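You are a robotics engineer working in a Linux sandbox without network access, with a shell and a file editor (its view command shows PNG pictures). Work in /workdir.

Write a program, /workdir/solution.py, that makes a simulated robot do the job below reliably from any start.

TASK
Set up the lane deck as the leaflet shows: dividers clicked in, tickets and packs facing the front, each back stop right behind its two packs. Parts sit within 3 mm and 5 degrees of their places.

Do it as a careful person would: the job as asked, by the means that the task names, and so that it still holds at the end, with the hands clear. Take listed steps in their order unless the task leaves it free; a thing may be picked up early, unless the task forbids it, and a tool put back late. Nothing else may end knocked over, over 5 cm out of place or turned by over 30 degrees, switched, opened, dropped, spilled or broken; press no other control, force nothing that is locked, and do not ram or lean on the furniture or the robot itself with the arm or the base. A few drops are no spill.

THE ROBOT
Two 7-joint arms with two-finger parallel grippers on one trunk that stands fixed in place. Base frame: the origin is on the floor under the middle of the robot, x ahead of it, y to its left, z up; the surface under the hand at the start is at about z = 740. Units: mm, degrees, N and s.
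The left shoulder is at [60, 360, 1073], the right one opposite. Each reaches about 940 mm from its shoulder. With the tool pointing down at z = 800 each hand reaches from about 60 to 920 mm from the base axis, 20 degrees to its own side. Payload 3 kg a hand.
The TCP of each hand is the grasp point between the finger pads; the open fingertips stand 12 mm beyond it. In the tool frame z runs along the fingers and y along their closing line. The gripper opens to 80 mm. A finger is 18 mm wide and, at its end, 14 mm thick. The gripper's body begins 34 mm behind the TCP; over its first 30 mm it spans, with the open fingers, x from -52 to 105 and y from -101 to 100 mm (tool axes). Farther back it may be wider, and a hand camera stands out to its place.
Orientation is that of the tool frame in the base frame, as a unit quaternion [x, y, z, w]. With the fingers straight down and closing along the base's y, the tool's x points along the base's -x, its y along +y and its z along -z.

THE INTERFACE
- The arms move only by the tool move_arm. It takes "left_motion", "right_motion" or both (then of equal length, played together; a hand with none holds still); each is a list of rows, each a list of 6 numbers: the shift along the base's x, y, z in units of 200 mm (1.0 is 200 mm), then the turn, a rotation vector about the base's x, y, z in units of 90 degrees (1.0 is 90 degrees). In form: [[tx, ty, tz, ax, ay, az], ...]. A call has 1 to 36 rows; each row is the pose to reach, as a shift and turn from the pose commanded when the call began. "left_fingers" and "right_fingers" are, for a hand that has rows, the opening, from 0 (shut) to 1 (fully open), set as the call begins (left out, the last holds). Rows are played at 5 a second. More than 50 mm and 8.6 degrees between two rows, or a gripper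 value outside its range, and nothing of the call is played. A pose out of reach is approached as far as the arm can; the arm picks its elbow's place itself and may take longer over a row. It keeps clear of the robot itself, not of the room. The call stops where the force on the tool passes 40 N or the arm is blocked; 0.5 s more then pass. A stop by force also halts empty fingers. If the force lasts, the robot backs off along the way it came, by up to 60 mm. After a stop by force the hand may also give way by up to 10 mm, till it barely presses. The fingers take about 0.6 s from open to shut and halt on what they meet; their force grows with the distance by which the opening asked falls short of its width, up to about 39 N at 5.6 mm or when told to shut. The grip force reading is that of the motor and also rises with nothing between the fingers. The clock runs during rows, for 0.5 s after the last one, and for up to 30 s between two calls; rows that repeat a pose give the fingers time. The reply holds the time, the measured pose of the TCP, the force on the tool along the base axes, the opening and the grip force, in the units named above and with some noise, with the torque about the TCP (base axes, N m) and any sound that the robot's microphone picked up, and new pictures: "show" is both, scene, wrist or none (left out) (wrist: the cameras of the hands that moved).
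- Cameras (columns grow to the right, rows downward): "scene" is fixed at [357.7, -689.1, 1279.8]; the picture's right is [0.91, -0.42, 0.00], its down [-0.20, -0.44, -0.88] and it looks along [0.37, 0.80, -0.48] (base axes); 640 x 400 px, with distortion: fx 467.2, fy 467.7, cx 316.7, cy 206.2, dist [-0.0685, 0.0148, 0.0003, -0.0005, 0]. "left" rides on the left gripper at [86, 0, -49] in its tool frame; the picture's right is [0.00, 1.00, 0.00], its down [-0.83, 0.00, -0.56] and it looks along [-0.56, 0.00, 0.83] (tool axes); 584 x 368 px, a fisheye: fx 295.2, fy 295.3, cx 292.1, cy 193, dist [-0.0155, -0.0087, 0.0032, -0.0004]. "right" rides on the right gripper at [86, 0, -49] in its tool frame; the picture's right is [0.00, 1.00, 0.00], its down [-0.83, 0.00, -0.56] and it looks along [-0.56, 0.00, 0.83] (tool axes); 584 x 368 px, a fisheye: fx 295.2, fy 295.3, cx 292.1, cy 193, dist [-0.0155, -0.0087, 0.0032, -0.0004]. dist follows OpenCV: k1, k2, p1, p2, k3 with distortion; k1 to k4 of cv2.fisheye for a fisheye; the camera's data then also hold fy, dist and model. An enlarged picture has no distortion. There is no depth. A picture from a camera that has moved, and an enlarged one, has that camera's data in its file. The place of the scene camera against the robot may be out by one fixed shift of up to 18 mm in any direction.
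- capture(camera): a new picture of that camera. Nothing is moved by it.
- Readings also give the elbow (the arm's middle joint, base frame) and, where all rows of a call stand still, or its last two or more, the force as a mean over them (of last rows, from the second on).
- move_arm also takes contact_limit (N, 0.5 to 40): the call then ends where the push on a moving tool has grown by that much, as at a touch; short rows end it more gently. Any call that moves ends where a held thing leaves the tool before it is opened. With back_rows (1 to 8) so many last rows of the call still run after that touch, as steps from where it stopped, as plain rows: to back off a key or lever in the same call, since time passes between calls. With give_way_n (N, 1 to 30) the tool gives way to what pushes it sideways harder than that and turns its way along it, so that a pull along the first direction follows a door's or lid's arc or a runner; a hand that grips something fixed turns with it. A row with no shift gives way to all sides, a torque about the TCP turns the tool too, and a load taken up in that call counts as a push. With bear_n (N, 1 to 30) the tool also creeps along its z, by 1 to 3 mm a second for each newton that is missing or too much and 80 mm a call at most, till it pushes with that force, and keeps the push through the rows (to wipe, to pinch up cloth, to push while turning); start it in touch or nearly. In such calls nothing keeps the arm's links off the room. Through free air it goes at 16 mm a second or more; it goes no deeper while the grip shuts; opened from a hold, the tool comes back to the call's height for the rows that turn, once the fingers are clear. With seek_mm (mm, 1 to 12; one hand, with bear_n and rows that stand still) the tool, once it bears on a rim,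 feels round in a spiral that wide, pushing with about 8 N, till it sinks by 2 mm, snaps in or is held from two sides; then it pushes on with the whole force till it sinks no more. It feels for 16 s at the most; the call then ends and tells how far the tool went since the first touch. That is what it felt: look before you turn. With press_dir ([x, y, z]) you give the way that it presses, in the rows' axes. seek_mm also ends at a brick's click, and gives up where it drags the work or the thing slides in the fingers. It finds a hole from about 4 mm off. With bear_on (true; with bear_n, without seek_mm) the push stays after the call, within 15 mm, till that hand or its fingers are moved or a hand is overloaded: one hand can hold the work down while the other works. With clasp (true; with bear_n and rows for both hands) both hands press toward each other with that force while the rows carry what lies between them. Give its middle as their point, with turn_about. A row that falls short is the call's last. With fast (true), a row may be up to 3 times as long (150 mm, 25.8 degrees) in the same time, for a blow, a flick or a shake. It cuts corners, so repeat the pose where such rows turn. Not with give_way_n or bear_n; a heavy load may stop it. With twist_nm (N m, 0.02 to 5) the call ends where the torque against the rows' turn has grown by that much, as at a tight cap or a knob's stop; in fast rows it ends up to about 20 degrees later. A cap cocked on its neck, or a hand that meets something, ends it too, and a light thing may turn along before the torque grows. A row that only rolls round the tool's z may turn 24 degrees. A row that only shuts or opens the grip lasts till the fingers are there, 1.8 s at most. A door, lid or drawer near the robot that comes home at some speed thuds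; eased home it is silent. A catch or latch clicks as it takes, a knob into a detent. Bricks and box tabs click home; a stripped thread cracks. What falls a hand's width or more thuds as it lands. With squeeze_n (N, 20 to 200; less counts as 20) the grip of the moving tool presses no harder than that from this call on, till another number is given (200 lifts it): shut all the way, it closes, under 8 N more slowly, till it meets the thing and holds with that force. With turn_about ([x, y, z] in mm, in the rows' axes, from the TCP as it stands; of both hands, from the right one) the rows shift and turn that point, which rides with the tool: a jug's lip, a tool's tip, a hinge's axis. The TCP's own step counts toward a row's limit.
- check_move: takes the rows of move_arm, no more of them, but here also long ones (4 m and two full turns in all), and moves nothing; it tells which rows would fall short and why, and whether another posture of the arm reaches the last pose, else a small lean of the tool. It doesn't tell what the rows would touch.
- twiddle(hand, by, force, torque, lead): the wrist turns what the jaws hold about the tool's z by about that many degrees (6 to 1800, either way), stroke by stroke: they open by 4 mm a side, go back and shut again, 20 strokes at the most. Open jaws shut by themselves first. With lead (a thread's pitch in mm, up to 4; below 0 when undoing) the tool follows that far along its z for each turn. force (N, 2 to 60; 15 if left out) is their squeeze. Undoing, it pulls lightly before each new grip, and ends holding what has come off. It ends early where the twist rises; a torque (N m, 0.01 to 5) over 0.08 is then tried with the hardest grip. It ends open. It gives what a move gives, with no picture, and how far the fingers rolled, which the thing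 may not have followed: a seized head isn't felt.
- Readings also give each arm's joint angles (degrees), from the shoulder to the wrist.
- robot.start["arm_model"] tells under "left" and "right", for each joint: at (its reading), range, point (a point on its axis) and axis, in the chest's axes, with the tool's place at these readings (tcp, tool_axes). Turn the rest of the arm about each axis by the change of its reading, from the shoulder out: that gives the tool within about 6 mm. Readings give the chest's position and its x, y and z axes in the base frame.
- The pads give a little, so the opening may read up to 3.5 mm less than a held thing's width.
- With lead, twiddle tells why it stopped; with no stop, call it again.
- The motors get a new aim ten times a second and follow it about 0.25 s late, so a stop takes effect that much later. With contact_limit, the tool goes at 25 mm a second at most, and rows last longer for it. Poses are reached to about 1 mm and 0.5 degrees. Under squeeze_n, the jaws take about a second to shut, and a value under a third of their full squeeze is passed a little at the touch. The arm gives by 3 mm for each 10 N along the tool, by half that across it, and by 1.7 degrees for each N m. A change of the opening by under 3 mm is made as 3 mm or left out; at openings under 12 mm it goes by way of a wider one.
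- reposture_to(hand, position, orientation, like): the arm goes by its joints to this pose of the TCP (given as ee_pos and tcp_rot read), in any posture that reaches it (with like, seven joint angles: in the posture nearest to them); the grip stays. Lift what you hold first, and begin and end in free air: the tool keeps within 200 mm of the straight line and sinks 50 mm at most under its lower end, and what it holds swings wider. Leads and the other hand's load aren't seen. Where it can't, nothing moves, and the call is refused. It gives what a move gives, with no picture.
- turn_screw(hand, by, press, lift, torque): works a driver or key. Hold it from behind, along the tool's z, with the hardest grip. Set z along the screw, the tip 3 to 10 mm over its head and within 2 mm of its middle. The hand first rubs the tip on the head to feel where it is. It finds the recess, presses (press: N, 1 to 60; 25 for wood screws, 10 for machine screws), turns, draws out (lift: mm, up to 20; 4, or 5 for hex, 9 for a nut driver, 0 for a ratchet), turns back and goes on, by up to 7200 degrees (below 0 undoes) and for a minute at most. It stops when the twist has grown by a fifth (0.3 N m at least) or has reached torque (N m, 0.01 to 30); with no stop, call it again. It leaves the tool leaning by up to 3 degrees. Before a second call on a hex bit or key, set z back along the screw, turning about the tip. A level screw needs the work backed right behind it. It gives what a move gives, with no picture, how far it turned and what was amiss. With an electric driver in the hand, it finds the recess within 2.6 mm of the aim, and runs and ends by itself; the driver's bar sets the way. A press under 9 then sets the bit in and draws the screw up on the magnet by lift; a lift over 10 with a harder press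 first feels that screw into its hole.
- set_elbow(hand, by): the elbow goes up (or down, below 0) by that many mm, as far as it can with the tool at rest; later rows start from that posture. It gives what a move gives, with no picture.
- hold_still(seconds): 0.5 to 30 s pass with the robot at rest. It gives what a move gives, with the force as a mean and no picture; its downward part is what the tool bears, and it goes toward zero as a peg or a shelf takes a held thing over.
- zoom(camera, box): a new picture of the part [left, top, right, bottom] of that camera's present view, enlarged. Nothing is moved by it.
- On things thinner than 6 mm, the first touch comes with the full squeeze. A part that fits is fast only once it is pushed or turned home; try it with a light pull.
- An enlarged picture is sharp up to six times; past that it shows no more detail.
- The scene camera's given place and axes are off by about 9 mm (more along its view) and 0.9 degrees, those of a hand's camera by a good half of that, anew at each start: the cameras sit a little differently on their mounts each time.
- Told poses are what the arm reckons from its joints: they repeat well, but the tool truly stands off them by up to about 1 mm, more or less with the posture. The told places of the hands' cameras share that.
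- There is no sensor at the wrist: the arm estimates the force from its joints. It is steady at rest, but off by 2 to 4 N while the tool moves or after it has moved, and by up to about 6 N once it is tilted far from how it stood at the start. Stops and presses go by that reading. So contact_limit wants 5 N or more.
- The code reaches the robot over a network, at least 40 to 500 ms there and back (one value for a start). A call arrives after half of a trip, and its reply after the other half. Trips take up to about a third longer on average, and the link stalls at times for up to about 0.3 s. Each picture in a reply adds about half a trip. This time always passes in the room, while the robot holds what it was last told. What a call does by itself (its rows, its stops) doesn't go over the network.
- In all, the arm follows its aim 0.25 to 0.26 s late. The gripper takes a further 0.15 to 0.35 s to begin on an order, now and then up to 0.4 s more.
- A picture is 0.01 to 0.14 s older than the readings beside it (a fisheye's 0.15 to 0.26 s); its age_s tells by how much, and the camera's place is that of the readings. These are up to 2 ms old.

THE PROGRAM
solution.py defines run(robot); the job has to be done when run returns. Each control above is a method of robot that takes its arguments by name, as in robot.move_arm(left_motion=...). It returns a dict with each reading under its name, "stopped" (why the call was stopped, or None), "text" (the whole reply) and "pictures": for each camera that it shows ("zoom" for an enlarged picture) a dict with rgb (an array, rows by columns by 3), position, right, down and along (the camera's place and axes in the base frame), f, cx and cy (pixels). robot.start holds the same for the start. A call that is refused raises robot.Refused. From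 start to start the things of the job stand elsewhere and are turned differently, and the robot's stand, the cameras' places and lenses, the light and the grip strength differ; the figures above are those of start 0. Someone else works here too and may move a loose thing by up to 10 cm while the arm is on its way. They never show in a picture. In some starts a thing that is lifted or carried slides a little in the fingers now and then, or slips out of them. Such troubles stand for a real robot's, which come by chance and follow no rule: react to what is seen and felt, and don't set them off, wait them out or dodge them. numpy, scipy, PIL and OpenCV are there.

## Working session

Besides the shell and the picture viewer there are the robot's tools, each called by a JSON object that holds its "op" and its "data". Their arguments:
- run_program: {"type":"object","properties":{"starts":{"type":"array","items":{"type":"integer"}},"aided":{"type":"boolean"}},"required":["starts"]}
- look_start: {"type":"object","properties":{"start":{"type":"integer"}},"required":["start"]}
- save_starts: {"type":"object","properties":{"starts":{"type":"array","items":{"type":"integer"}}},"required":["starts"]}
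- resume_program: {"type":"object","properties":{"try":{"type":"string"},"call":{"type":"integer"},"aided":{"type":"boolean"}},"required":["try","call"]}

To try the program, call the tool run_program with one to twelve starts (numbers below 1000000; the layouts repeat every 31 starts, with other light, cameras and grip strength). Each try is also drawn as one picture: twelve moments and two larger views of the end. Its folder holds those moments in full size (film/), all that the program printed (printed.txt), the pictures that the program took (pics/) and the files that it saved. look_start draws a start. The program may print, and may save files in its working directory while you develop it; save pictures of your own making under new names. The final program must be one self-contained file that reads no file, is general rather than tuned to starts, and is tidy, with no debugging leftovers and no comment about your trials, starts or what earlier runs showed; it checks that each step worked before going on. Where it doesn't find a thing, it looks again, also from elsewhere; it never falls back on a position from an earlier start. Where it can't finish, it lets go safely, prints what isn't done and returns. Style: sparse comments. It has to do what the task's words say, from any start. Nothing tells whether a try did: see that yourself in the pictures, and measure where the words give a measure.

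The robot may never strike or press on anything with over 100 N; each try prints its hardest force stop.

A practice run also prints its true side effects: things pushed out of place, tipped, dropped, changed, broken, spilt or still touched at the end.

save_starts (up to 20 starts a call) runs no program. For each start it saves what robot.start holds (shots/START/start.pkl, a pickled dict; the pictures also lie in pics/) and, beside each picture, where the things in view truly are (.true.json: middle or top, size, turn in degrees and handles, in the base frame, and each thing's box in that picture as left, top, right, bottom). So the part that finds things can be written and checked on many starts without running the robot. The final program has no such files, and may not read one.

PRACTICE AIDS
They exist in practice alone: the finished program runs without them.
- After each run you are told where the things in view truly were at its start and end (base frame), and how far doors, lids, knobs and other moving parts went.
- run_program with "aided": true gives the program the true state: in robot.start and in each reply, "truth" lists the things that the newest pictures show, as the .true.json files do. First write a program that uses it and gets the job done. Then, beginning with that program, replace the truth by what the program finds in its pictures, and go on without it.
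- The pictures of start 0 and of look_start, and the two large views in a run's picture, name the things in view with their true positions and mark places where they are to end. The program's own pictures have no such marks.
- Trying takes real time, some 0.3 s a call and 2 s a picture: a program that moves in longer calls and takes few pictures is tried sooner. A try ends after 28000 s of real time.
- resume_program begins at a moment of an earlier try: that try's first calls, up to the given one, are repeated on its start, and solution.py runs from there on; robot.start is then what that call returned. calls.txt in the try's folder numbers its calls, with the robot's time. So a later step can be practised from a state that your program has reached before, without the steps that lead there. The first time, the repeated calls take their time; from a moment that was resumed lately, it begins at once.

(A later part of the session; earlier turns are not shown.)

```bash
cd /workdir && cat src/b3_search.py src/c_hand.py
```

```text
# ---------------------------------------------------------------- searching

LEVEL = (12.0, 12.0, 0.01, 0.01, 0.01, 12.0)
FREE = (12.0, 12.0, 12.0, 15.0, 15.0, 15.0)
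# Ways in which a thing may have come to lean in its place.
KNOCKS = ([turn(x=angle) for angle in (-30, -15, 0, 15, 30)]
          + [shift(-angle / 2.5, 0, abs(angle) / 5) @ turn(y=angle) for angle in (-36, -24, -12, 12, 24, 36)]
          + [shift(0, y, 10) @ turn(x=angle) for y, angle in ((0, 0), (0, -15), (15, 15), (30, 30), (15, -15))])


def distances(mask):
    return cv2.distanceTransform(np.uint8(~mask), cv2.DIST_L2, 3)


def opened(mask, reach):
    """A mask without its thin strokes."""
    return distances(distances(~mask) > reach) <= reach


def best_views(thing, views):
    """The views that show a thing, without the distant ones."""
    views = sorted((view for view in views if view.shows(thing.corners()).mean() > 0.5),
                   key=lambda view: -view.scale(thing.middle))
    return views[:3] + [view for view in views[3:] if view.scale(thing.middle) > 0.8 * views[0].scale(thing.middle)]


def patches(view, thing, scale):
    """Where a thing's tint shows, with the prints on it filled in."""
    mask = view.mask(thing.tint) > 0
    return mask | ~opened(~mask, thing.kind.bridge * scale) if thing.kind.bridge else mask


def filled(thing, views, solids):
    """The share of a thing's body that shows its tint; a stop need only be pale."""
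    points, shown = carry(thing.pose, thing.kind.probes + thing.kind.shape.middle), []
    for view in views:
        mask = view.mask("pale") if thing.kind is STOP else patches(view, thing, view.scale(thing.middle))
        shown += list(view.sample(np.float32(mask), points)[view.shows(points) & ~view.hidden(points, solids)])
    return sum(shown) / max(len(shown), 4 + 4 * len(views))


def print_match(thing, views, solids):
    """How well the white prints lie where they should, from -1 to 1."""
    kind, total, weights = thing.kind, 0.0, 0.0
    x, z = np.mgrid[-18:18.1:2.0, 0.2 * kind.height:0.82 * kind.height:2.0].reshape(2, -1)
    for view in views if kind.prints else ():
        facing = unit(carry(inv(thing.pose), view.pose[:3, 3]) - kind.shape.middle)[1]
        y = np.sign(facing) * abs(kind.prints[0][0])
        points = carry(thing.pose, np.c_[x, np.full(len(x), y), z])
        seen = view.shows(points) & ~view.hidden(points, solids)
        due = np.any([(side == y) & (x >= a) & (x <= b) & (z >= c) & (z <= d) for side, a, b, c, d in kind.prints], 0)
        plain = view.sample(np.float32(opened(view.mask(thing.colour) > 0, 0.9 * view.scale(thing.middle))), points)
        weight = max(abs(facing) - 0.25, 0.0) ** 2 * min(view.scale(thing.middle), 1.5) * seen / len(x)
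        total += weight @ (2 * np.abs(plain - due) - 1)
        weights += weight.sum()
    return total / max(weights, 0.05)


def fit_any_way(thing, views, freedom, reaches, solids, pivot=None):
    """As fit, for that half turn of the thing which these views and the earlier ones speak for."""
    fits = [fit(flip, views, freedom, reaches, solids, pivot) for flip in thing.flips()]
    standing = 0.0 if pivot is not None else 0.1 if thing.kind is PACK else 0.3
    odds = np.add(thing.odds, [support + print_match(flip, views, solids) + standing * flip.upright
                               for flip, support in fits])
    best = odds.argmax()
    thing, support = fits[best]
    thing.odds = np.maximum(odds - odds[best], -0.6)[np.arange(4) ^ best]
    return thing, support


def best_fit(fitter, guesses, views, freedom, reaches, solids, pivot=None):
    """Fits the first guess, and the others too if it matches only in part; one that hides itself can't win."""
    def rated(guess):
        thing, support = fitter(guess, views, freedom, reaches, solids, pivot)
        return thing, support, (support - 0.33) * sum(len(outline(view, thing, solids)) for view in views)

    first = rated(guesses[0])
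    if first[1] > 0.85 or len(guesses) == 1:
        return first[:2]
    other = max(map(rated, guesses[1:]), key=lambda entry: entry[2])
    return (other if other[1] > first[1] + 0.1 and other[2] > first[2] else first)[:2]


def overlap(one, other):
    points = carry(inv(other.pose) @ one.pose, one.kind.probes + one.kind.shape.middle)
    return (other.kind.shape.depth(points) < 1.0).mean() > 0.2


def alike(one, other):
    turned = np.abs(np.diag(inv(one.pose) @ other.pose)).min() < np.cos(np.radians(5.0))
    return np.linalg.norm(one.middle - other.middle) < 3.5 and not turned


def embedded(thing, solids):
    """Whether a thing lies deeper in the solids than their slots and the rough models account for."""
    core = min(shape.depth(carry(inv(pose), [thing.middle]))[0] for shape, pose in solids)
    return core < -2.5 or clearance(thing.solid, solids) < (-7.5 if thing.kind is PACK else -11.0)


class Hull:
    """For each cell of a box of room, how well all views agree that a tint is there."""

    CELL = 4.0

    def __init__(self, views, low, high, leaflet):
        self.views, self.low, self.blind = views, np.array(low, float), [leaflet.solid]
        axes = [np.arange(a, b, self.CELL, dtype=np.float32) for a, b in zip(low, high)]
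        cells = np.stack(np.meshgrid(*axes, indexing="ij"), -1)
        self.shape = cells.shape[:3]
        cells = cells.reshape(len(cells), -1, 3)
        self.maps = [np.where(view.shows(cells)[..., None], view.project(cells), -9).astype(np.float32)
                     for view in views]
        self.count = np.maximum(2.0, sum(uv[..., 0] > 0 for uv in self.maps))

    def agreement(self, sample, known):
        total = 0.0
        for view, uv in zip(self.views, self.maps):
            scale = view.scale(view.pose[:3, 3] + view.pose[:3, 2] * (TABLE_Z - view.pose[2, 3]) / view.pose[2, 2])
            image = np.float32(np.clip(1.0 - distances(patches(view, sample, scale)) / (3.0 * scale), -2.0, 1.0))
            for other in ("blue", *LANES):
                image[(view.mask(other) > 0) & (image < -0.3)] = -0.3
            for solid in [thing.solid for thing in known] + view.hands + self.blind * (sample.kind is STOP):
                image[view.paint(solid)] = 0.0
            total = total + cv2.remap(image, uv, None, cv2.INTER_LINEAR)
        return (total / self.count).reshape(self.shape).astype(np.float32)

    def guesses(self, sample, known, floor, most):
        """Poses that lie within the tint: resting on the floor, or any at all if floor is None."""
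        kind, volume = sample.kind, self.agreement(sample, known)
        if floor is None:
            turns = [turn(z=yaw) @ turn(x=roll) @ turn(y=pitch) for roll in range(0, 180, 15)
                     for yaw in range(0, 180, 12) for pitch in range(0, 180, 30)]
        else:
            turns = [turn(z=yaw) @ turn(x=roll) for roll in kind.rests for yaw in range(0, 180, 5)]
        margin = int(np.linalg.norm(kind.probes, axis=1).max() / self.CELL) + 2
        padded = np.pad(volume, margin, constant_values=-1.0)
        padded[:, :, margin - 1] = padded[:, :, margin]
        strides = np.array(padded.strides) // padded.itemsize
        cells = np.argwhere(volume > max(0.25, np.partition(volume.ravel(), -4000)[-4000] if floor is None else 0))
        found = []
        for T in turns:
            pose, some = T @ shift(*-kind.shape.middle), cells
            if floor is not None:
                pose = sample.moved(pose).lowered(floor).pose
                some = cells[cells[:, 2] == round((carry(pose, kind.shape.middle)[2] - self.low[2]) / self.CELL)]
            steps = np.rint(carry(T, kind.probes) / self.CELL).astype(int) @ strides
            score = padded.ravel()[((some + margin) @ strides)[:, None] + steps].mean(1)
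            found += [(score[i], self.low + some[i] * self.CELL, T, pose)
                      for i in np.argsort(-score)[:3 if floor is None else 40]]
        chosen = []
        for score, middle, T, pose in sorted(found, key=lambda entry: -entry[0]):
            if score < 0.15 or len(chosen) == most:
                break
            if all(np.linalg.norm(middle - at) > (50 if kind is RACK else 14) or np.abs(np.diag(T.T @ U)).min() < 0.94
                   for at, U, _ in chosen):
                chosen.append((middle, T, sample.moved(shift(*middle * [1, 1, floor is None]) @ pose)))
        return [thing for _, _, thing in chosen]

    def seek(self, sample, known, fixed, wanted, floors, hints=()):
        """Finds up to the wanted number of things like the sample, besides the known ones.

        fixed: solids that may hide them. floors: heights that they may rest on, or None for any pose.
        hints: where they may be leaning.
        """
        found = []
        while len(found) < wanted:
            solids = [thing.solid for thing in known + found] + fixed
            most = 4 + 3 * (wanted - len(found))
            guesses = [(guess, FREE if floor is None else LEVEL) for floor in floors
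                       for guess in self.guesses(sample, known + found, floor, 20 if floor is None else most)]
            guesses += [(sample.moved(hint.pose @ lean), FREE) for hint in hints for lean in KNOCKS]
            tried = []
            for guess, freedom in guesses:
                views = best_views(guess, self.views)
                fitter = fit_any_way if sample.kind is PACK or sample.kind is DIVIDER and freedom is FREE else fit
                thing, support = fitter(guess, views, freedom, (8, 5, 3), solids)
                support *= filled(thing, views, solids)
                if support > 0.3 and not embedded(thing, solids + [TABLE]) and not (
                        freedom is FREE and any(way is LEVEL and alike(thing, other) for _, other, _, way in tried)):
                    tried.append((support + 0.08 * (freedom is LEVEL), thing, views, freedom))
            before = len(found)
            for rating, thing, views, freedom in sorted(tried, key=lambda entry: -entry[0]):
                if len(found) < wanted and not any(overlap(thing, other) for other in known + found):
                    if len(found) == before or rating > 0.7:
                        found.append(fit_any_way(thing, views, freedom, (4, 2), solids)[0])
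            if len(found) == before:
                break
        return found


# ---------------------------------------------------------------- hands

UPPER_ARM, LOWER_ARM, ELBOW_KINK, WRIST_OFFSET, WRIST_BACK = 326.6, 392.8, 12.1, 88.0, 207.0
FOREARM = Shape(box((-55, 55), (-55, 55), (-55, 400)), step=25.0)


def forearm(wrist, elbow):
    along = unit(elbow - wrist)
    return FOREARM, frame(wrist, along, unit(np.cross(along, [0.1, 1, 0])))


class Posture:
    """How an arm stands at a tool pose, with its elbow up.

    spare: how far it stays short of its full stretch. swivel, bend, roll: the wrist's three joints,
    the last from the middle of its range. margin: the least leeway in any of these.
    """

    def __init__(self, shoulder, T):
        z, flange = T[:3, 2], carry(T, [0, 0, -WRIST_BACK])
        way = flange - shoulder
        self.spare = UPPER_ARM + LOWER_ARM - np.hypot(np.linalg.norm(way - way @ z * z) - WRIST_OFFSET, way @ z)
        out = unit(way - way @ z * z)
        for _ in range(3):
            way = flange - WRIST_OFFSET * out - shoulder
            span, side = np.linalg.norm(way), unit(np.cross(Z, way))
            dip = np.arccos(np.clip((span ** 2 + LOWER_ARM ** 2 - UPPER_ARM ** 2) / (2 * span * LOWER_ARM), -1, 1))
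            line, along = (np.cos(a) * way / span + np.sin(a) * np.cross(side, way / span)
                           for a in (dip, dip + np.radians(ELBOW_KINK)))
            out = unit(along - along @ z * z)
        self.forearm = forearm(flange, shoulder + way - LOWER_ARM * line)
        hinge = np.cross(out, z)
        self.swivel = heading([hinge @ side, np.cross(side, hinge) @ along])
        self.bend = np.degrees(np.arccos(along @ z))
        self.roll = wrap(heading([-T[:3, 0] @ out, -T[:3, 0] @ hinge]) + 45.0 * np.sign(shoulder[1]))
        self.margin = min(self.spare - 10.0, 158.0 - abs(self.roll), 2.0 * (self.bend - 10.0), 125.0 - abs(self.swivel))


class Hand:
    """One arm with its gripper and camera. held: what it holds, with its pose in the tool frame."""

    def __init__(self, robot, side):
        self.robot, self.side = robot, side
        self.sign = 1.0 if side == "left" else -1.0
        self.snapped = False
        self.read(robot.start)
        self.optics = robot.start["pictures"][side]
        self.mount = inv(self.pose) @ told_pose(self.optics)
        self.skew, self.gains = np.zeros(6), white_balance(self.optics)
        self.shoulder = np.add(robot.start["chest position"], robot.start["arm_model"][side]["point"][0])
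        self.home = tool((410, 470 * self.sign, 1050), -30 * self.sign)
        self.other = self.held = self.width = None

    def read(self, reply):
        self.reply = reply
        self.pose = shift(*reply[self.side + "_ee_pos"])
        self.pose[:3, :3] = Rotation.from_quat(reply[self.side + "_tcp_rot"]).as_matrix()
        self.gap, self.joints = reply[self.side + "_finger_gap"], reply[self.side + "_joint angles"]
        self.force = reply[self.side + "_contact_force"]
        self.snapped |= "snap" in str(reply.get("heard"))

    @property
    def load(self):
        return self.held and self.held.moved(self.pose @ self.held.pose)

    @property
    def grip(self):
        return Grip(inv(self.held.pose), self.width)

    @property
    def solid(self):
        return gripper(round(self.gap)), self.pose

    @property
    def arm(self):
        return [self.solid, forearm(carry(self.pose, [0, 0, -WRIST_BACK]), np.array(self.reply[self.side + "_elbow"]))]

    def posture(self, T):
        return Posture(self.shoulder, T)

    def spare(self, T):
        return self.posture(T).spare

    def strain(self, *poses):
        """A penalty for poses near the arm's limits or far on the other arm's side; infinite beyond the limits."""
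        arms = [self.posture(T) for T in poses]
        if min(arm.margin for arm in arms) <= 0:
            return np.inf
        across = max(0.0, -self.sign * poses[0][1, 3] - 170.0) / 20.0
        return across + max(max(0.0, 15.0 - arm.margin) / 8.0 + (abs(arm.roll) / 130.0) ** 3 for arm in arms)

    def path(self, start, goal, step):
        """Poses along a straight line; the tool turns the way round that the wrist allows."""
        a, b = (heading([T[1, 1] - T[0, 0], -T[1, 0] - T[0, 1]]) for T in (start, goal))
        b = wrap(b, a + self.posture(goal).roll - self.posture(start).roll)
        lean_a, lean_b = rotvec(start @ inv(tool(0 * X, a))), rotvec(goal @ inv(tool(0 * X, b)))
        way = goal[:3, 3] - start[:3, 3]
        n = int(max(1, np.ceil(np.linalg.norm(way) / step),
                    np.ceil((abs(b - a) + np.linalg.norm(lean_b - lean_a)) / min(8.0, step / 3))))
        return [shift(*start[:3, 3] + s * way) @ turn(*lean_a + s * (lean_b - lean_a)) @ tool(0 * X, a + s * (b - a))
                for s in (np.r_[0.4 / n, np.arange(1, n) / n, 1 - 0.4 / n, 1.0] if n > 1 else [1.0])]

    def play(self, poses, opening=None, **options):
        """One call of move_arm; gives the reason why it stopped, if it did."""
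        options[self.side + "_motion"] = [np.r_[(T[:3, 3] - self.pose[:3, 3]) / 200.0,
                                                rotvec(T @ inv(self.pose)) / 90.0].tolist() for T in poses]
        if opening is not None:
            options[self.side + "_fingers"] = float(np.clip(opening / 80.0, 0.0, 1.0))
        self.read(self.robot.move_arm(**options))
        if self.held and ("left the tool" in (self.reply["stopped"] or "") or not self.grips(self.width)):
            lost, self.held = self.load, None
            raise Trouble(f"the {lost} slipped out of the {self.side} hand", lost.middle)
        return self.reply["stopped"]

    def move(self, *goals, step=40.0, **options):
        poses = []
        for goal in goals:
            poses += self.path(poses[-1] if poses else self.pose, goal, step) + [goal]
        while poses:
            n = 1
            while n < min(36, len(poses)) and apart(self.pose, poses[n])[1] < 130.0:
                n += 1
            stopped = self.play(poses[:n], **options)
            if stopped or apart(self.pose, poses[n - 1])[0] > 25.0:
                return stopped or "fell short"
            poses = poses[n:] and self.path(self.pose, poses[n], step) + poses[n + 1:]
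        return None

    def lift_elbow(self):
        """The elbow sags sideways as the arm moves about; raising it keeps the shoulder off its limits."""
        before = np.inf
        while 15.0 < abs(self.joints[2]) < before - 5.0:
            before = abs(self.joints[2])
            self.read(self.robot.set_elbow(hand=self.side, by=300))

    @property
    def wound(self):
        return abs(self.joints[2]) > 70.0 or abs(self.joints[4]) > 140.0 or self.joints[5] < 0.0

    def unwind(self):
        """Takes the hand up and home, with the arm in its usual posture."""
        self.move(at_height(self.pose, max(self.pose[2, 3], TABLE_Z + 270.0)), step=28.0)
        if self.pose[2, 3] > TABLE_Z + 230.0:
            self.read(self.robot.reposture_to(hand=self.side, position=self.home[:3, 3].tolist(),
                                              orientation=Rotation.from_matrix(self.home[:3, :3]).as_quat().tolist(),
                                              like=self.robot.start[self.side + "_joint angles"]))

    def creep(self, *goals, limit=8.0):
        """A slow move that ends at a touch; gives by how much it stayed short."""
        self.move(*goals, step=5.0, contact_limit=limit)
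        return apart(self.pose, goals[-1])[0]

    def grips(self, width):
        return max(1.0, width - 4.5) < self.gap < width + 3.0

    def open(self, opening):
        self.held = None
        for _ in range(3):
            if abs(self.gap - opening) > 2.0:
                self.play([self.pose] * 3, opening=opening, squeeze_n=200)

    def shut(self, squeeze):
        """Gives False if a stop by force halted the fingers."""
        if self.play([self.pose] * 6, opening=0.0, squeeze_n=squeeze):
            return False
        for _ in range(3):
            before = self.gap
            self.play([self.pose])
            if before - self.gap < 0.4:
                break
        return True

    def viewpoint(self, target, distance, yaw, slant):
        """Tool pose whose camera faces the target, slant degrees off the vertical."""
        along = (tool((0, 0, 0), 0.0) @ self.mount)[:3, 2]
        T = tool((0, 0, 0), yaw, np.degrees(np.arctan2(along[0], -along[2])) - slant)
        camera = T @ self.mount
        return shift(*(np.asarray(target) - distance * camera[:3, 2] - camera[:3, 3])) @ T

    def look(self, points=None):
        """A whole picture, or an enlarged one that takes in the given points."""
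        if points is None:
            picture = self.robot.capture(camera=self.side)["pictures"][self.side]
        else:
            height, width = self.optics["rgb"].shape[:2]
            uv = lens(self.optics, carry(inv(self.pose @ self.mount @ twist(self.skew)), points))
            low = np.clip(uv.min(0) - 6, 0, [width - 40, height - 40])
            high = np.clip(uv.max(0) + 6, low + 40, [width, height])
            picture = self.robot.zoom(camera=self.side, box=[int(v) for v in (*low, *high)])["pictures"]["zoom"]
        return View(picture, self, [self.solid, self.other.solid])
```

```bash
cd /workdir && cat src/d_grips.py src/e_bench.py
```

```text
# ---------------------------------------------------------------- grips

class Grip:
    """A tool pose in a thing's frame, the width between the pads, and a penalty for awkwardness."""

    def __init__(self, pose, width, cost=0.0):
        self.pose, self.width, self.cost = pose, width, cost
        self.release = min(80, max(15, width + 7))
        self.openings = sorted({min(80, width + 28), min(80, width + 16), self.release}, reverse=True)


def grips(*rows):
    """Rows: closing line, width, where the fingers enter, their way in, depth, leans, penalty. All are mirrored."""
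    found = {}
    for closing, width, entry, way, depth, leans, cost in rows:
        for mirror, sign, side, lean in product(box((1, -1), (1, -1), (1,)), (1, -1), (1, -1), leans):
            way_in = carry(turn(*(side * lean * closing)), way * mirror)
            T = frame(entry * mirror + depth * way_in, way_in, sign * closing)
            found[tuple(T.round(2).ravel())] = Grip(T, width, cost + lean / 12.0)
    return sorted(found.values(), key=lambda grip: grip.cost)


LEANS = (0, 15, 30)
GRIPS = {
    DIVIDER: grips((Y, 3, (0, 0, 52), -Z, 11, LEANS, 0), (Y, 3, (26, 0, 52), -Z, 11, LEANS, 2),
                   (Y, 3, (58, 0, 26), -X, 11, LEANS, 4), (Z, 52, (28, 0, 26), Y, 0, LEANS, 3),
                   (Z, 52, (0, 0, 26), Y, 0, LEANS, 6)),
    FENCE: grips((Y, 4, (0, 0, 40), -Z, 9, LEANS, 0), (Y, 4, (18, 0, 40), -Z, 9, LEANS, 2),
                 (Y, 4, (36, 0, 20), -X, 9, LEANS, 4), (Y, 4, (0, 0, 0), Z, 9, LEANS, 4),
                 (Z, 40, (22, 0, 20), Y, 0, LEANS, 3), (Z, 40, (0, 0, 20), Y, 0, LEANS, 6),
                 (X, 72, (0, 0, 12), Y, 0, LEANS, 5), (X, 72, (0, 0, 28), Y, 0, LEANS, 6)),
    STOP: grips((Y, 3, (0, 0, 84), -Z, 2.5, LEANS, 0), (X, 46, (0, 0, 84), -Z, 11, (10, 20, 28, 35), 3),
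                (Y, 3, (23, 0, 45), -X, 9, LEANS, 4), (Y, 3, (0, 0, 0), Z, 12, LEANS, 4),
                (X, 46, (0, 0, 24), Y, 0, LEANS, 3), (X, 46, (0, 0, 42), Y, 0, LEANS, 5),
                (X, 46, (0, 0, 64), Y, 0, (*LEANS, 45), 6)),
    PACK: grips((Y, 26, (0, 0, 56), -Z, 9, LEANS, 0), (Y, 26, (16, 0, 56), -Z, 9, LEANS, 2),
                (X, 72, (0, 0, 56), -Z, 12, (*LEANS, 45), 4), (Y, 26, (36, 0, 28), -X, 9, LEANS, 4),
                (Y, 26, (0, 0, 0), Z, 9, LEANS, 4), (Z, 56, (14, -13, 28), Y, 10, LEANS, 3),
                (X, 72, (0, -13, 22), Y, 10, LEANS, 5), (Z, 56, (36, 0, 28), -X, 9, LEANS, 6),
                (Y, 26, (0, 0, 56), -Z, -2, LEANS, 7), (X, 72, (0, 0, 56), -Z, -2, LEANS, 8),
                (X, 72, (0, 0, 0), Z, -2, LEANS, 8), (Y, 26, (36, 0, 28), -X, -2, LEANS, 8),
                (Z, 56, (36, 0, 28), -X, -2, LEANS, 8), (Z, 56, (20, -13, 28), Y, 10, LEANS, 5))}
PAD = np.mgrid[-8.5:9, 0:1, -6.5:TIP].reshape(3, -1).T
BACK_OFF = 70.0


def lowest(solid):
    return carry(solid[1], solid[0].corners)[:, 2].min()


def highest(solid):
    return carry(solid[1], solid[0].corners)[:, 2].max()


def stands(kind, grip):
    """Whether a thing held so can be set down upright on the table."""
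    return 0 in kind.rests and grip.pose[2, 2] < -0.65 and lowest((gripper(grip.release), grip.pose)) > 4.0


def room_between(giving, taking):
    """The least room between two hands on one thing, from the one's coming to the other's leaving."""
    if giving.pose[:3, 2] @ taking.pose[:3, 2] > 0.35:
        return 0.0
    one, other = gripper(giving.release), gripper(taking.openings[1])
    room = 10.0
    for a, b in ((0, 0), (0, -20), (-20, 0), (0, -45), (-45, 0)):
        if room > 0:
            room = clearance((one, giving.pose @ shift(z=a)), [(other, taking.pose @ shift(z=b))], room)
    return room


def meeting(giver, giving, taking):
    """The penalty, and the pose of a thing, for two grips on it to form a V in front of the robot."""
    left, right = (giving.pose, taking.pose)[::int(giver.sign)]
    across = unit((right - left)[:3, 2])
    up = 0.02 * left[:3, 0] - (left + right)[:3, 2]
    vee = inv(frame((left + right)[:3, 3] / 2, unit(up - up @ across * across), across))
    options = []
    for yaw in (0, -20, 20, -40, 40):
        pose = shift(490, 0, 840) @ turn(z=yaw) @ vee
        strain = sum(hand.strain(pose @ grip.pose, shift(z=60) @ pose @ grip.pose @ shift(z=-100))
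                     for hand, grip in ((giver, giving), (giver.other, taking)))
        options.append((abs(yaw) / 40 + strain, pose))
    return min(options, key=lambda entry: entry[0])


# ---------------------------------------------------------------- the bench

def lane_places(kind, x, z):
    return [Thing(kind, "white" if kind is STOP else colour, shift(x, y, z) @ turn(z=-90))
            for colour, y in reversed(LANES.items())]


# The leaflet's steps; poses in the deck's frame.
STEPS = [[Thing(DIVIDER, "blue", shift(0, y, -10)) for y in GROOVES], lane_places(FENCE, FENCE_X, -10),
         lane_places(PACK, PACK_X[0], 0), lane_places(PACK, PACK_X[1], 0), lane_places(STOP, STOP_X, -10)]
PLACES = [place for step in STEPS for place in step]
# One sample of each sort of part.
SORTS = list({place.sort: place for place in PLACES}.values())
# The wall, and the other kit with its leaflet.
KEEP_OUT = [(Shape(points, step=150.0), np.eye(4)) for points in (
    box((1075, 1100), (-800, 1200), (740, 1600)), box((300, 1075), (640, 1200), (740, 820)),
    box((760, 1075), (620, 1200), (740, 1020)))]
TIGHT = (1.5, 1.5, 0.01, 0.01, 0.01, 1.5)
NEAR = (3.0, 3.0, 0.01, 0.01, 0.01, 3.0)
SLIDES = (0, -12, 12, -24, 24, -36, 36)


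class Bench:
    """What is known to be where."""

    def __init__(self, hands=()):
        self.deck = self.rack = self.leaflet = None
        self.things, self.hands = [], hands

    def solids(self, without=None, form="bulk"):
        things = [thing for thing in (*self.things, self.rack, self.leaflet) if thing and thing is not without]
        return [getattr(thing, form) for thing in things] + [(DECK, self.deck)] * (self.deck is not None)

    def screens(self, without=None):
        """What may hide a thing from a camera."""
        return self.solids(without, "solid")

    def target(self, place):
        return place.moved(self.deck @ place.pose)

    def stock(self, sample):
        return [thing for thing in self.things if thing.sort == sample.sort]

    def missing(self, sample):
        known = self.things + [hand.held for hand in self.hands if hand.held]
        return sum(place.sort == sample.sort for place in PLACES) - sum(thing.sort == sample.sort for thing in known)

    def offset(self, thing, place):
        """A thing's shift from a place along the deck's axes, and its turn from it."""
        target = self.target(place)
        angle = min(apart(way.pose, target.pose)[1] for way in thing.ways())
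        return (thing.middle - target.middle) @ self.deck[:3, :3], angle

    def seated(self, place):
        return any(thing.place is place for thing in self.things)

    def blocked(self, landing):
        return clearance(landing.bulk, [thing.solid for thing in self.things if not thing.place]) < -1.0

    def astray(self, thing, landings):
        """Whether a loose thing lies on the deck or in the way of others."""
        return not thing.place and (self.rides(thing) or clearance(thing.solid, [way.bulk for way in landings]) < -1.0)

    def racked(self):
        return [thing for thing in self.things if self.rack and thing.upright
                and RACK.shape.depth(carry(inv(self.rack.pose) @ thing.pose, [(0, 0, 2)]))[0] < 0]

    def rides(self, thing):
        x, y, z = carry(inv(self.deck), thing.middle)
        return abs(x) < 75 and abs(y) < 136 and z > 0

    def move_deck(self, pose):
        for thing in filter(self.rides, self.things):
            thing.pose = pose @ inv(self.deck) @ thing.pose
        self.deck = pose

    def track_deck(self, views, covers=(), spans=(0, 20)):
        """Brings the deck's pose up to date, and the views into line with it."""
        anchors = [thing.place for thing in self.things if thing.place in STEPS[0]]
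        for span in spans:
            guess = self.deck
            if span:
                screens = [*covers, *(thing.solid for thing in self.things)] * (span < 40)
                guess = spot(views, guess, RIMS, (span, span), np.linspace(-span, span, 11) / 5, screens)[0]
            riders = [thing.moved(guess @ inv(self.deck) @ thing.pose if self.rides(thing) else thing.pose).solid
                      for thing in self.things if thing.place not in anchors]
            pose, share = register(views, guess, (3.0, 2.0, 1.2), [*covers, *riders], anchors)
            if share > 0.55:
                return self.move_deck(pose)
            for view in views:
                view.nudge = np.zeros(6)
        raise Trouble("the deck does not show where it was", self.deck[:3, 3])

    def track_rack(self, views):
        """Brings the rack's pose up to date, with the parts that stand in it."""
        seen = self.match(self.rack, views, LEVEL, (12, 8, 5, 3, 2))
        if seen:
            self.move_rack(seen.pose)

    def move_rack(self, pose):
        for thing in self.racked():
            thing.pose = pose @ inv(self.rack.pose) @ thing.pose
        self.rack.pose = pose

    def find_leaflet(self, views):
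        guess = spot(views, shift(870, -150, TABLE_Z) @ turn(z=-90), LEAFLET_EDGE, (260, 130), np.arange(-24, 25, 2))[0]
        self.leaflet = fit(Thing(LEAFLET, None, guess), views, LEVEL, (14, 8, 4))[0]

    def match(self, thing, views, freedom=TIGHT, reaches=(6, 4, 2), slides=(0,), fitter=fit):
        """A thing as the views show it, if they show it about where it is thought to be."""
        screens = self.screens(thing)
        guesses = [thing.moved(thing.pose @ shift(x)) for x in slides]
        if thing.kind is STOP:
            guesses += [thing.moved(thing.stood().pose @ turn(x=lean)) for lean in (0, -2, 2, -4, 4) if thing.upright]
            reaches = (*reaches, 1.0)
        seen, support = best_fit(fitter, guesses, views, freedom, reaches, screens)
        body = filled(seen, views, screens)
        least = 0.35 if thing.kind is PACK and body > 0.7 else 0.5
        return seen if support > least and body > 0.3 else None

    def confirm(self, thing, *args):
        seen = self.match(thing, *args)
        if seen:
            thing.pose, thing.odds = seen.pose, seen.odds
        return bool(seen)

    def borne_out(self, thing, views):
        screens = self.screens(thing)
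        views = best_views(thing, [view for view in views if len(outline(view, thing, screens)) > 20])
        if thing.clicked or len(views) < 2 or not thing.place and self.confirm(thing, views, LEVEL):
            return True
        return sum(bool(self.match(thing, [view])) for view in views) >= (1 if thing.place else 0.6 * len(views))

    def find_rack(self, hull):
        def parts(rack):
            return [Thing(FENCE if x < 0 else STOP, None, rack.pose @ shift(x, y, z)) for x, y, z in RACK_SLOTS]

        tried, before = [], self.rack
        for guess in hull.guesses(Thing(RACK, "wood", None), self.things, TABLE_Z, 5) + [before] * bool(before):
            for rack in guess.flips()[:2]:
                views = best_views(rack, hull.views)
                for reaches in ((16,), (10,), (5, 3)):
                    rack, support = fit(rack, views, LEVEL, reaches, [part.solid for part in parts(rack)])
                hint = sum(filled(Thing(FENCE, colour, part.pose), views, ())
                           for part in parts(rack)[:3] for colour in LANES)
                if support > 0.5:
                    tried.append((support + hint + 0.3 * bool(before and apart(rack.pose, before.pose)[1] < 60),
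                                  rack, views))
        if tried:
            _, self.rack, views = max(tried, key=lambda entry: entry[0])
            slots = [part for part in parts(self.rack) if not any(overlap(part, thing) for thing in self.things)]
            for slot in slots:
                screens = self.screens() + [part.solid for part in slots if part is not slot]
                options = []
                for sample in SORTS:
                    if sample.kind is slot.kind and self.missing(sample) > 0:
                        thing, support = fit(sample.moved(slot.pose), views, TIGHT, (3, 2), screens)
                        options.append((support * filled(thing, views, screens), thing))
                support, thing = max(options, key=lambda entry: entry[0], default=(0.0, None))
                if support > (0.5 if slot.kind is STOP else 0.25):
                    self.things.append(fit_any_way(thing, views, TIGHT, (4, 2), screens)[0])

    def take_stock(self, views, low, high, leaning, border=0.0):
        """Within an area, forgets the things that the views don't bear out and seeks all that are missing.

        The search takes in a border, so that what lies across the area's edge is not forced into it.
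        """
        def within(thing):
            return np.all((low < thing.middle[:2]) & (thing.middle[:2] < high))

        gone = []
        for thing in list(self.things):
            if within(thing) and not self.borne_out(thing, views):
                self.things.remove(thing)
                gone.append(thing)
        for thing in map(self.target, PLACES if leaning else ()):
            if self.missing(thing) > 0 and not any(overlap(thing, other) for other in self.things):
                there = self.confirm(thing, views, TIGHT, (6, 4, 2), (0,), fit_any_way)
                (self.things if there else gone).append(thing)
        hull = Hull(views, (*np.subtract(low, border), TABLE_Z + 2), (*np.add(high, border), TABLE_Z + 125),
                    self.leaflet)
        if any(self.missing(sample) for sample in SORTS if sample.kind in (FENCE, STOP)):
            self.find_rack(hull)
        floors = (TABLE_Z, TABLE_Z + RACK.height, self.deck[2, 3], None) if leaning else (TABLE_Z,)
        for sample in SORTS:
            fixed = [solid for solid in self.screens() if solid[0] in (DECK, RACK.shape, LEAFLET.shape)]
            hints = [thing for thing in gone if thing.sort == sample.sort]
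            found = hull.seek(sample, self.things, fixed, self.missing(sample), floors, hints)
            self.things += filter(within, found)

    def room(self, T, opening, solids, held=None, enough=30.0):
        room = clearance((gripper(round(opening)), T), solids, enough)
        return clearance((held.kind.bulk, T @ held.pose), solids, room) if held else room

    def surroundings(self, thing):
        """The solids that a thing may lie on, and those that stand round it."""
        beneath, around = [TABLE], list(KEEP_OUT)
        for solid, exact in zip(self.solids(thing), self.screens(thing)):
            if np.linalg.norm(solid[1][:3, 3] - thing.middle) < solid[0].radius + 300.0:
                solid = exact if thing.pose[2, 2] < 0.99 else solid
                (beneath if highest(solid) < thing.middle[2] + 3.0 else around).append(solid)
        return beneath, around

    def reach_for(self, thing, grip):
        """The tool pose that takes a resting thing, and the grip that results.

        The closing line is made level if it nearly is. At a thing that lies or leans, the fingertips stay
        out of what is beneath it, and go no deeper than there is room for.
        """
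        T = thing.stood().pose @ grip.pose
        if abs(T[2, 1]) < 0.18:
            closing = unit(T[:3, 1] * [1, 1, 0])
            T = frame(T[:3, 3], unit(np.cross(T[:3, 0], closing)), closing)
        back, (beneath, around) = 0.0, self.surroundings(thing)

        def free(more):
            return self.room(T @ shift(z=-back - more), grip.release, around, enough=1.5) > 1.2

        for _ in range(0 if thing.upright else 3):
            back += clearance((gripper(grip.release), T @ shift(z=-back)), beneath, 0.0) / T[2, 2]
        if thing.pose[2, 2] < 0.99 and not free(0.0) and free(9.0):
            back += next(filter(free, (3.0, 5.0, 7.0, 9.0)))
        taken = grip.pose @ shift(z=-back)
        covered = (thing.kind.bulk.depth(carry(taken, PAD)) < -0.75).sum()
        return T @ shift(z=-back), Grip(taken, grip.width, grip.cost + (40.0 / covered if covered > 6 else 50.0))

    def pick_cost(self, hand, thing, T, grip):
        """The penalty for taking a thing at this tool pose, and the widest opening that has room."""
        cost = hand.strain(T, T @ shift(z=-BACK_OFF), shift(z=45) @ T) + grip.cost
        beneath, around = self.surroundings(thing)
        if cost < 50 and self.room(T, max(0, grip.width - 3), around, enough=1.0) > 0.0:
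            for number, opening in enumerate(grip.openings):
                room = self.room(T, opening, around, enough=8.0)
                if room > 1.0 and self.room(T, opening, beneath, enough=0.0) > -1.5:
                    for U in (T @ shift(z=-25), T @ shift(z=-BACK_OFF), shift(z=45) @ T):
                        room = self.room(U, opening, around, enough=room)
                    if room > (3.0 if opening > grip.release else 1.0):
                        return cost + 0.5 * number + (8.0 - room) / 3.0, opening
        return np.inf, None

    def slides(self, thing):
        """The level shifts that a thing has room for, each with whether it then still lies on its support.

        On the deck the only way is along the lanes, towards their open ends.
        """
        beneath, around = self.surroundings(thing)
        under = [solid for solid in beneath[1:] if clearance(thing.bulk, [solid]) < 2.5]
        around += [solid for solid in beneath[1:] if highest(solid) > lowest(thing.bulk) + 6.0]
        in_lane = self.rides(thing) and carry(inv(self.deck), thing.middle)[0] > -55.0
        leeway = min(clearance(thing.bulk, around) - 1.0, 0.0)
        for angle in range(0, 360, 360 if in_lane else 30):
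            way = turn(z=heading(self.deck[:, 0]) + angle)[:3, 0]
            for length in range(5, 141, 5):
                moved = thing.moved(shift(*length * way) @ thing.pose)
                if clearance(moved.bulk, around) < leeway - 3.0 * in_lane or moved.middle[0] < 400.0:
                    break
                foot = [[*moved.middle[:2], lowest(thing.bulk) - 6.0]]
                overhang = min((shape.depth(carry(inv(pose), foot))[0] for shape, pose in under), default=-99.0)
                if length % (10 if in_lane else 25) == 0 and not -4.0 < overhang < 10.0:
                    yield length * way, overhang < 0.0

    def put_cost(self, hand, thing, grip):
        """The penalty for setting a thing down at its pose with this grip."""
        T = thing.pose @ grip.pose
        cost = hand.strain(T, shift(z=75) @ T) if T[2, 2] < -0.65 else np.inf
        if cost < np.inf:
            solids = self.solids() + KEEP_OUT + [TABLE]
            if min(self.room(U, grip.release, solids, enough=2.0)
                   for U in (T, shift(z=20) @ T, T @ shift(z=-25))) < 0.4:
                return np.inf
        return cost
```

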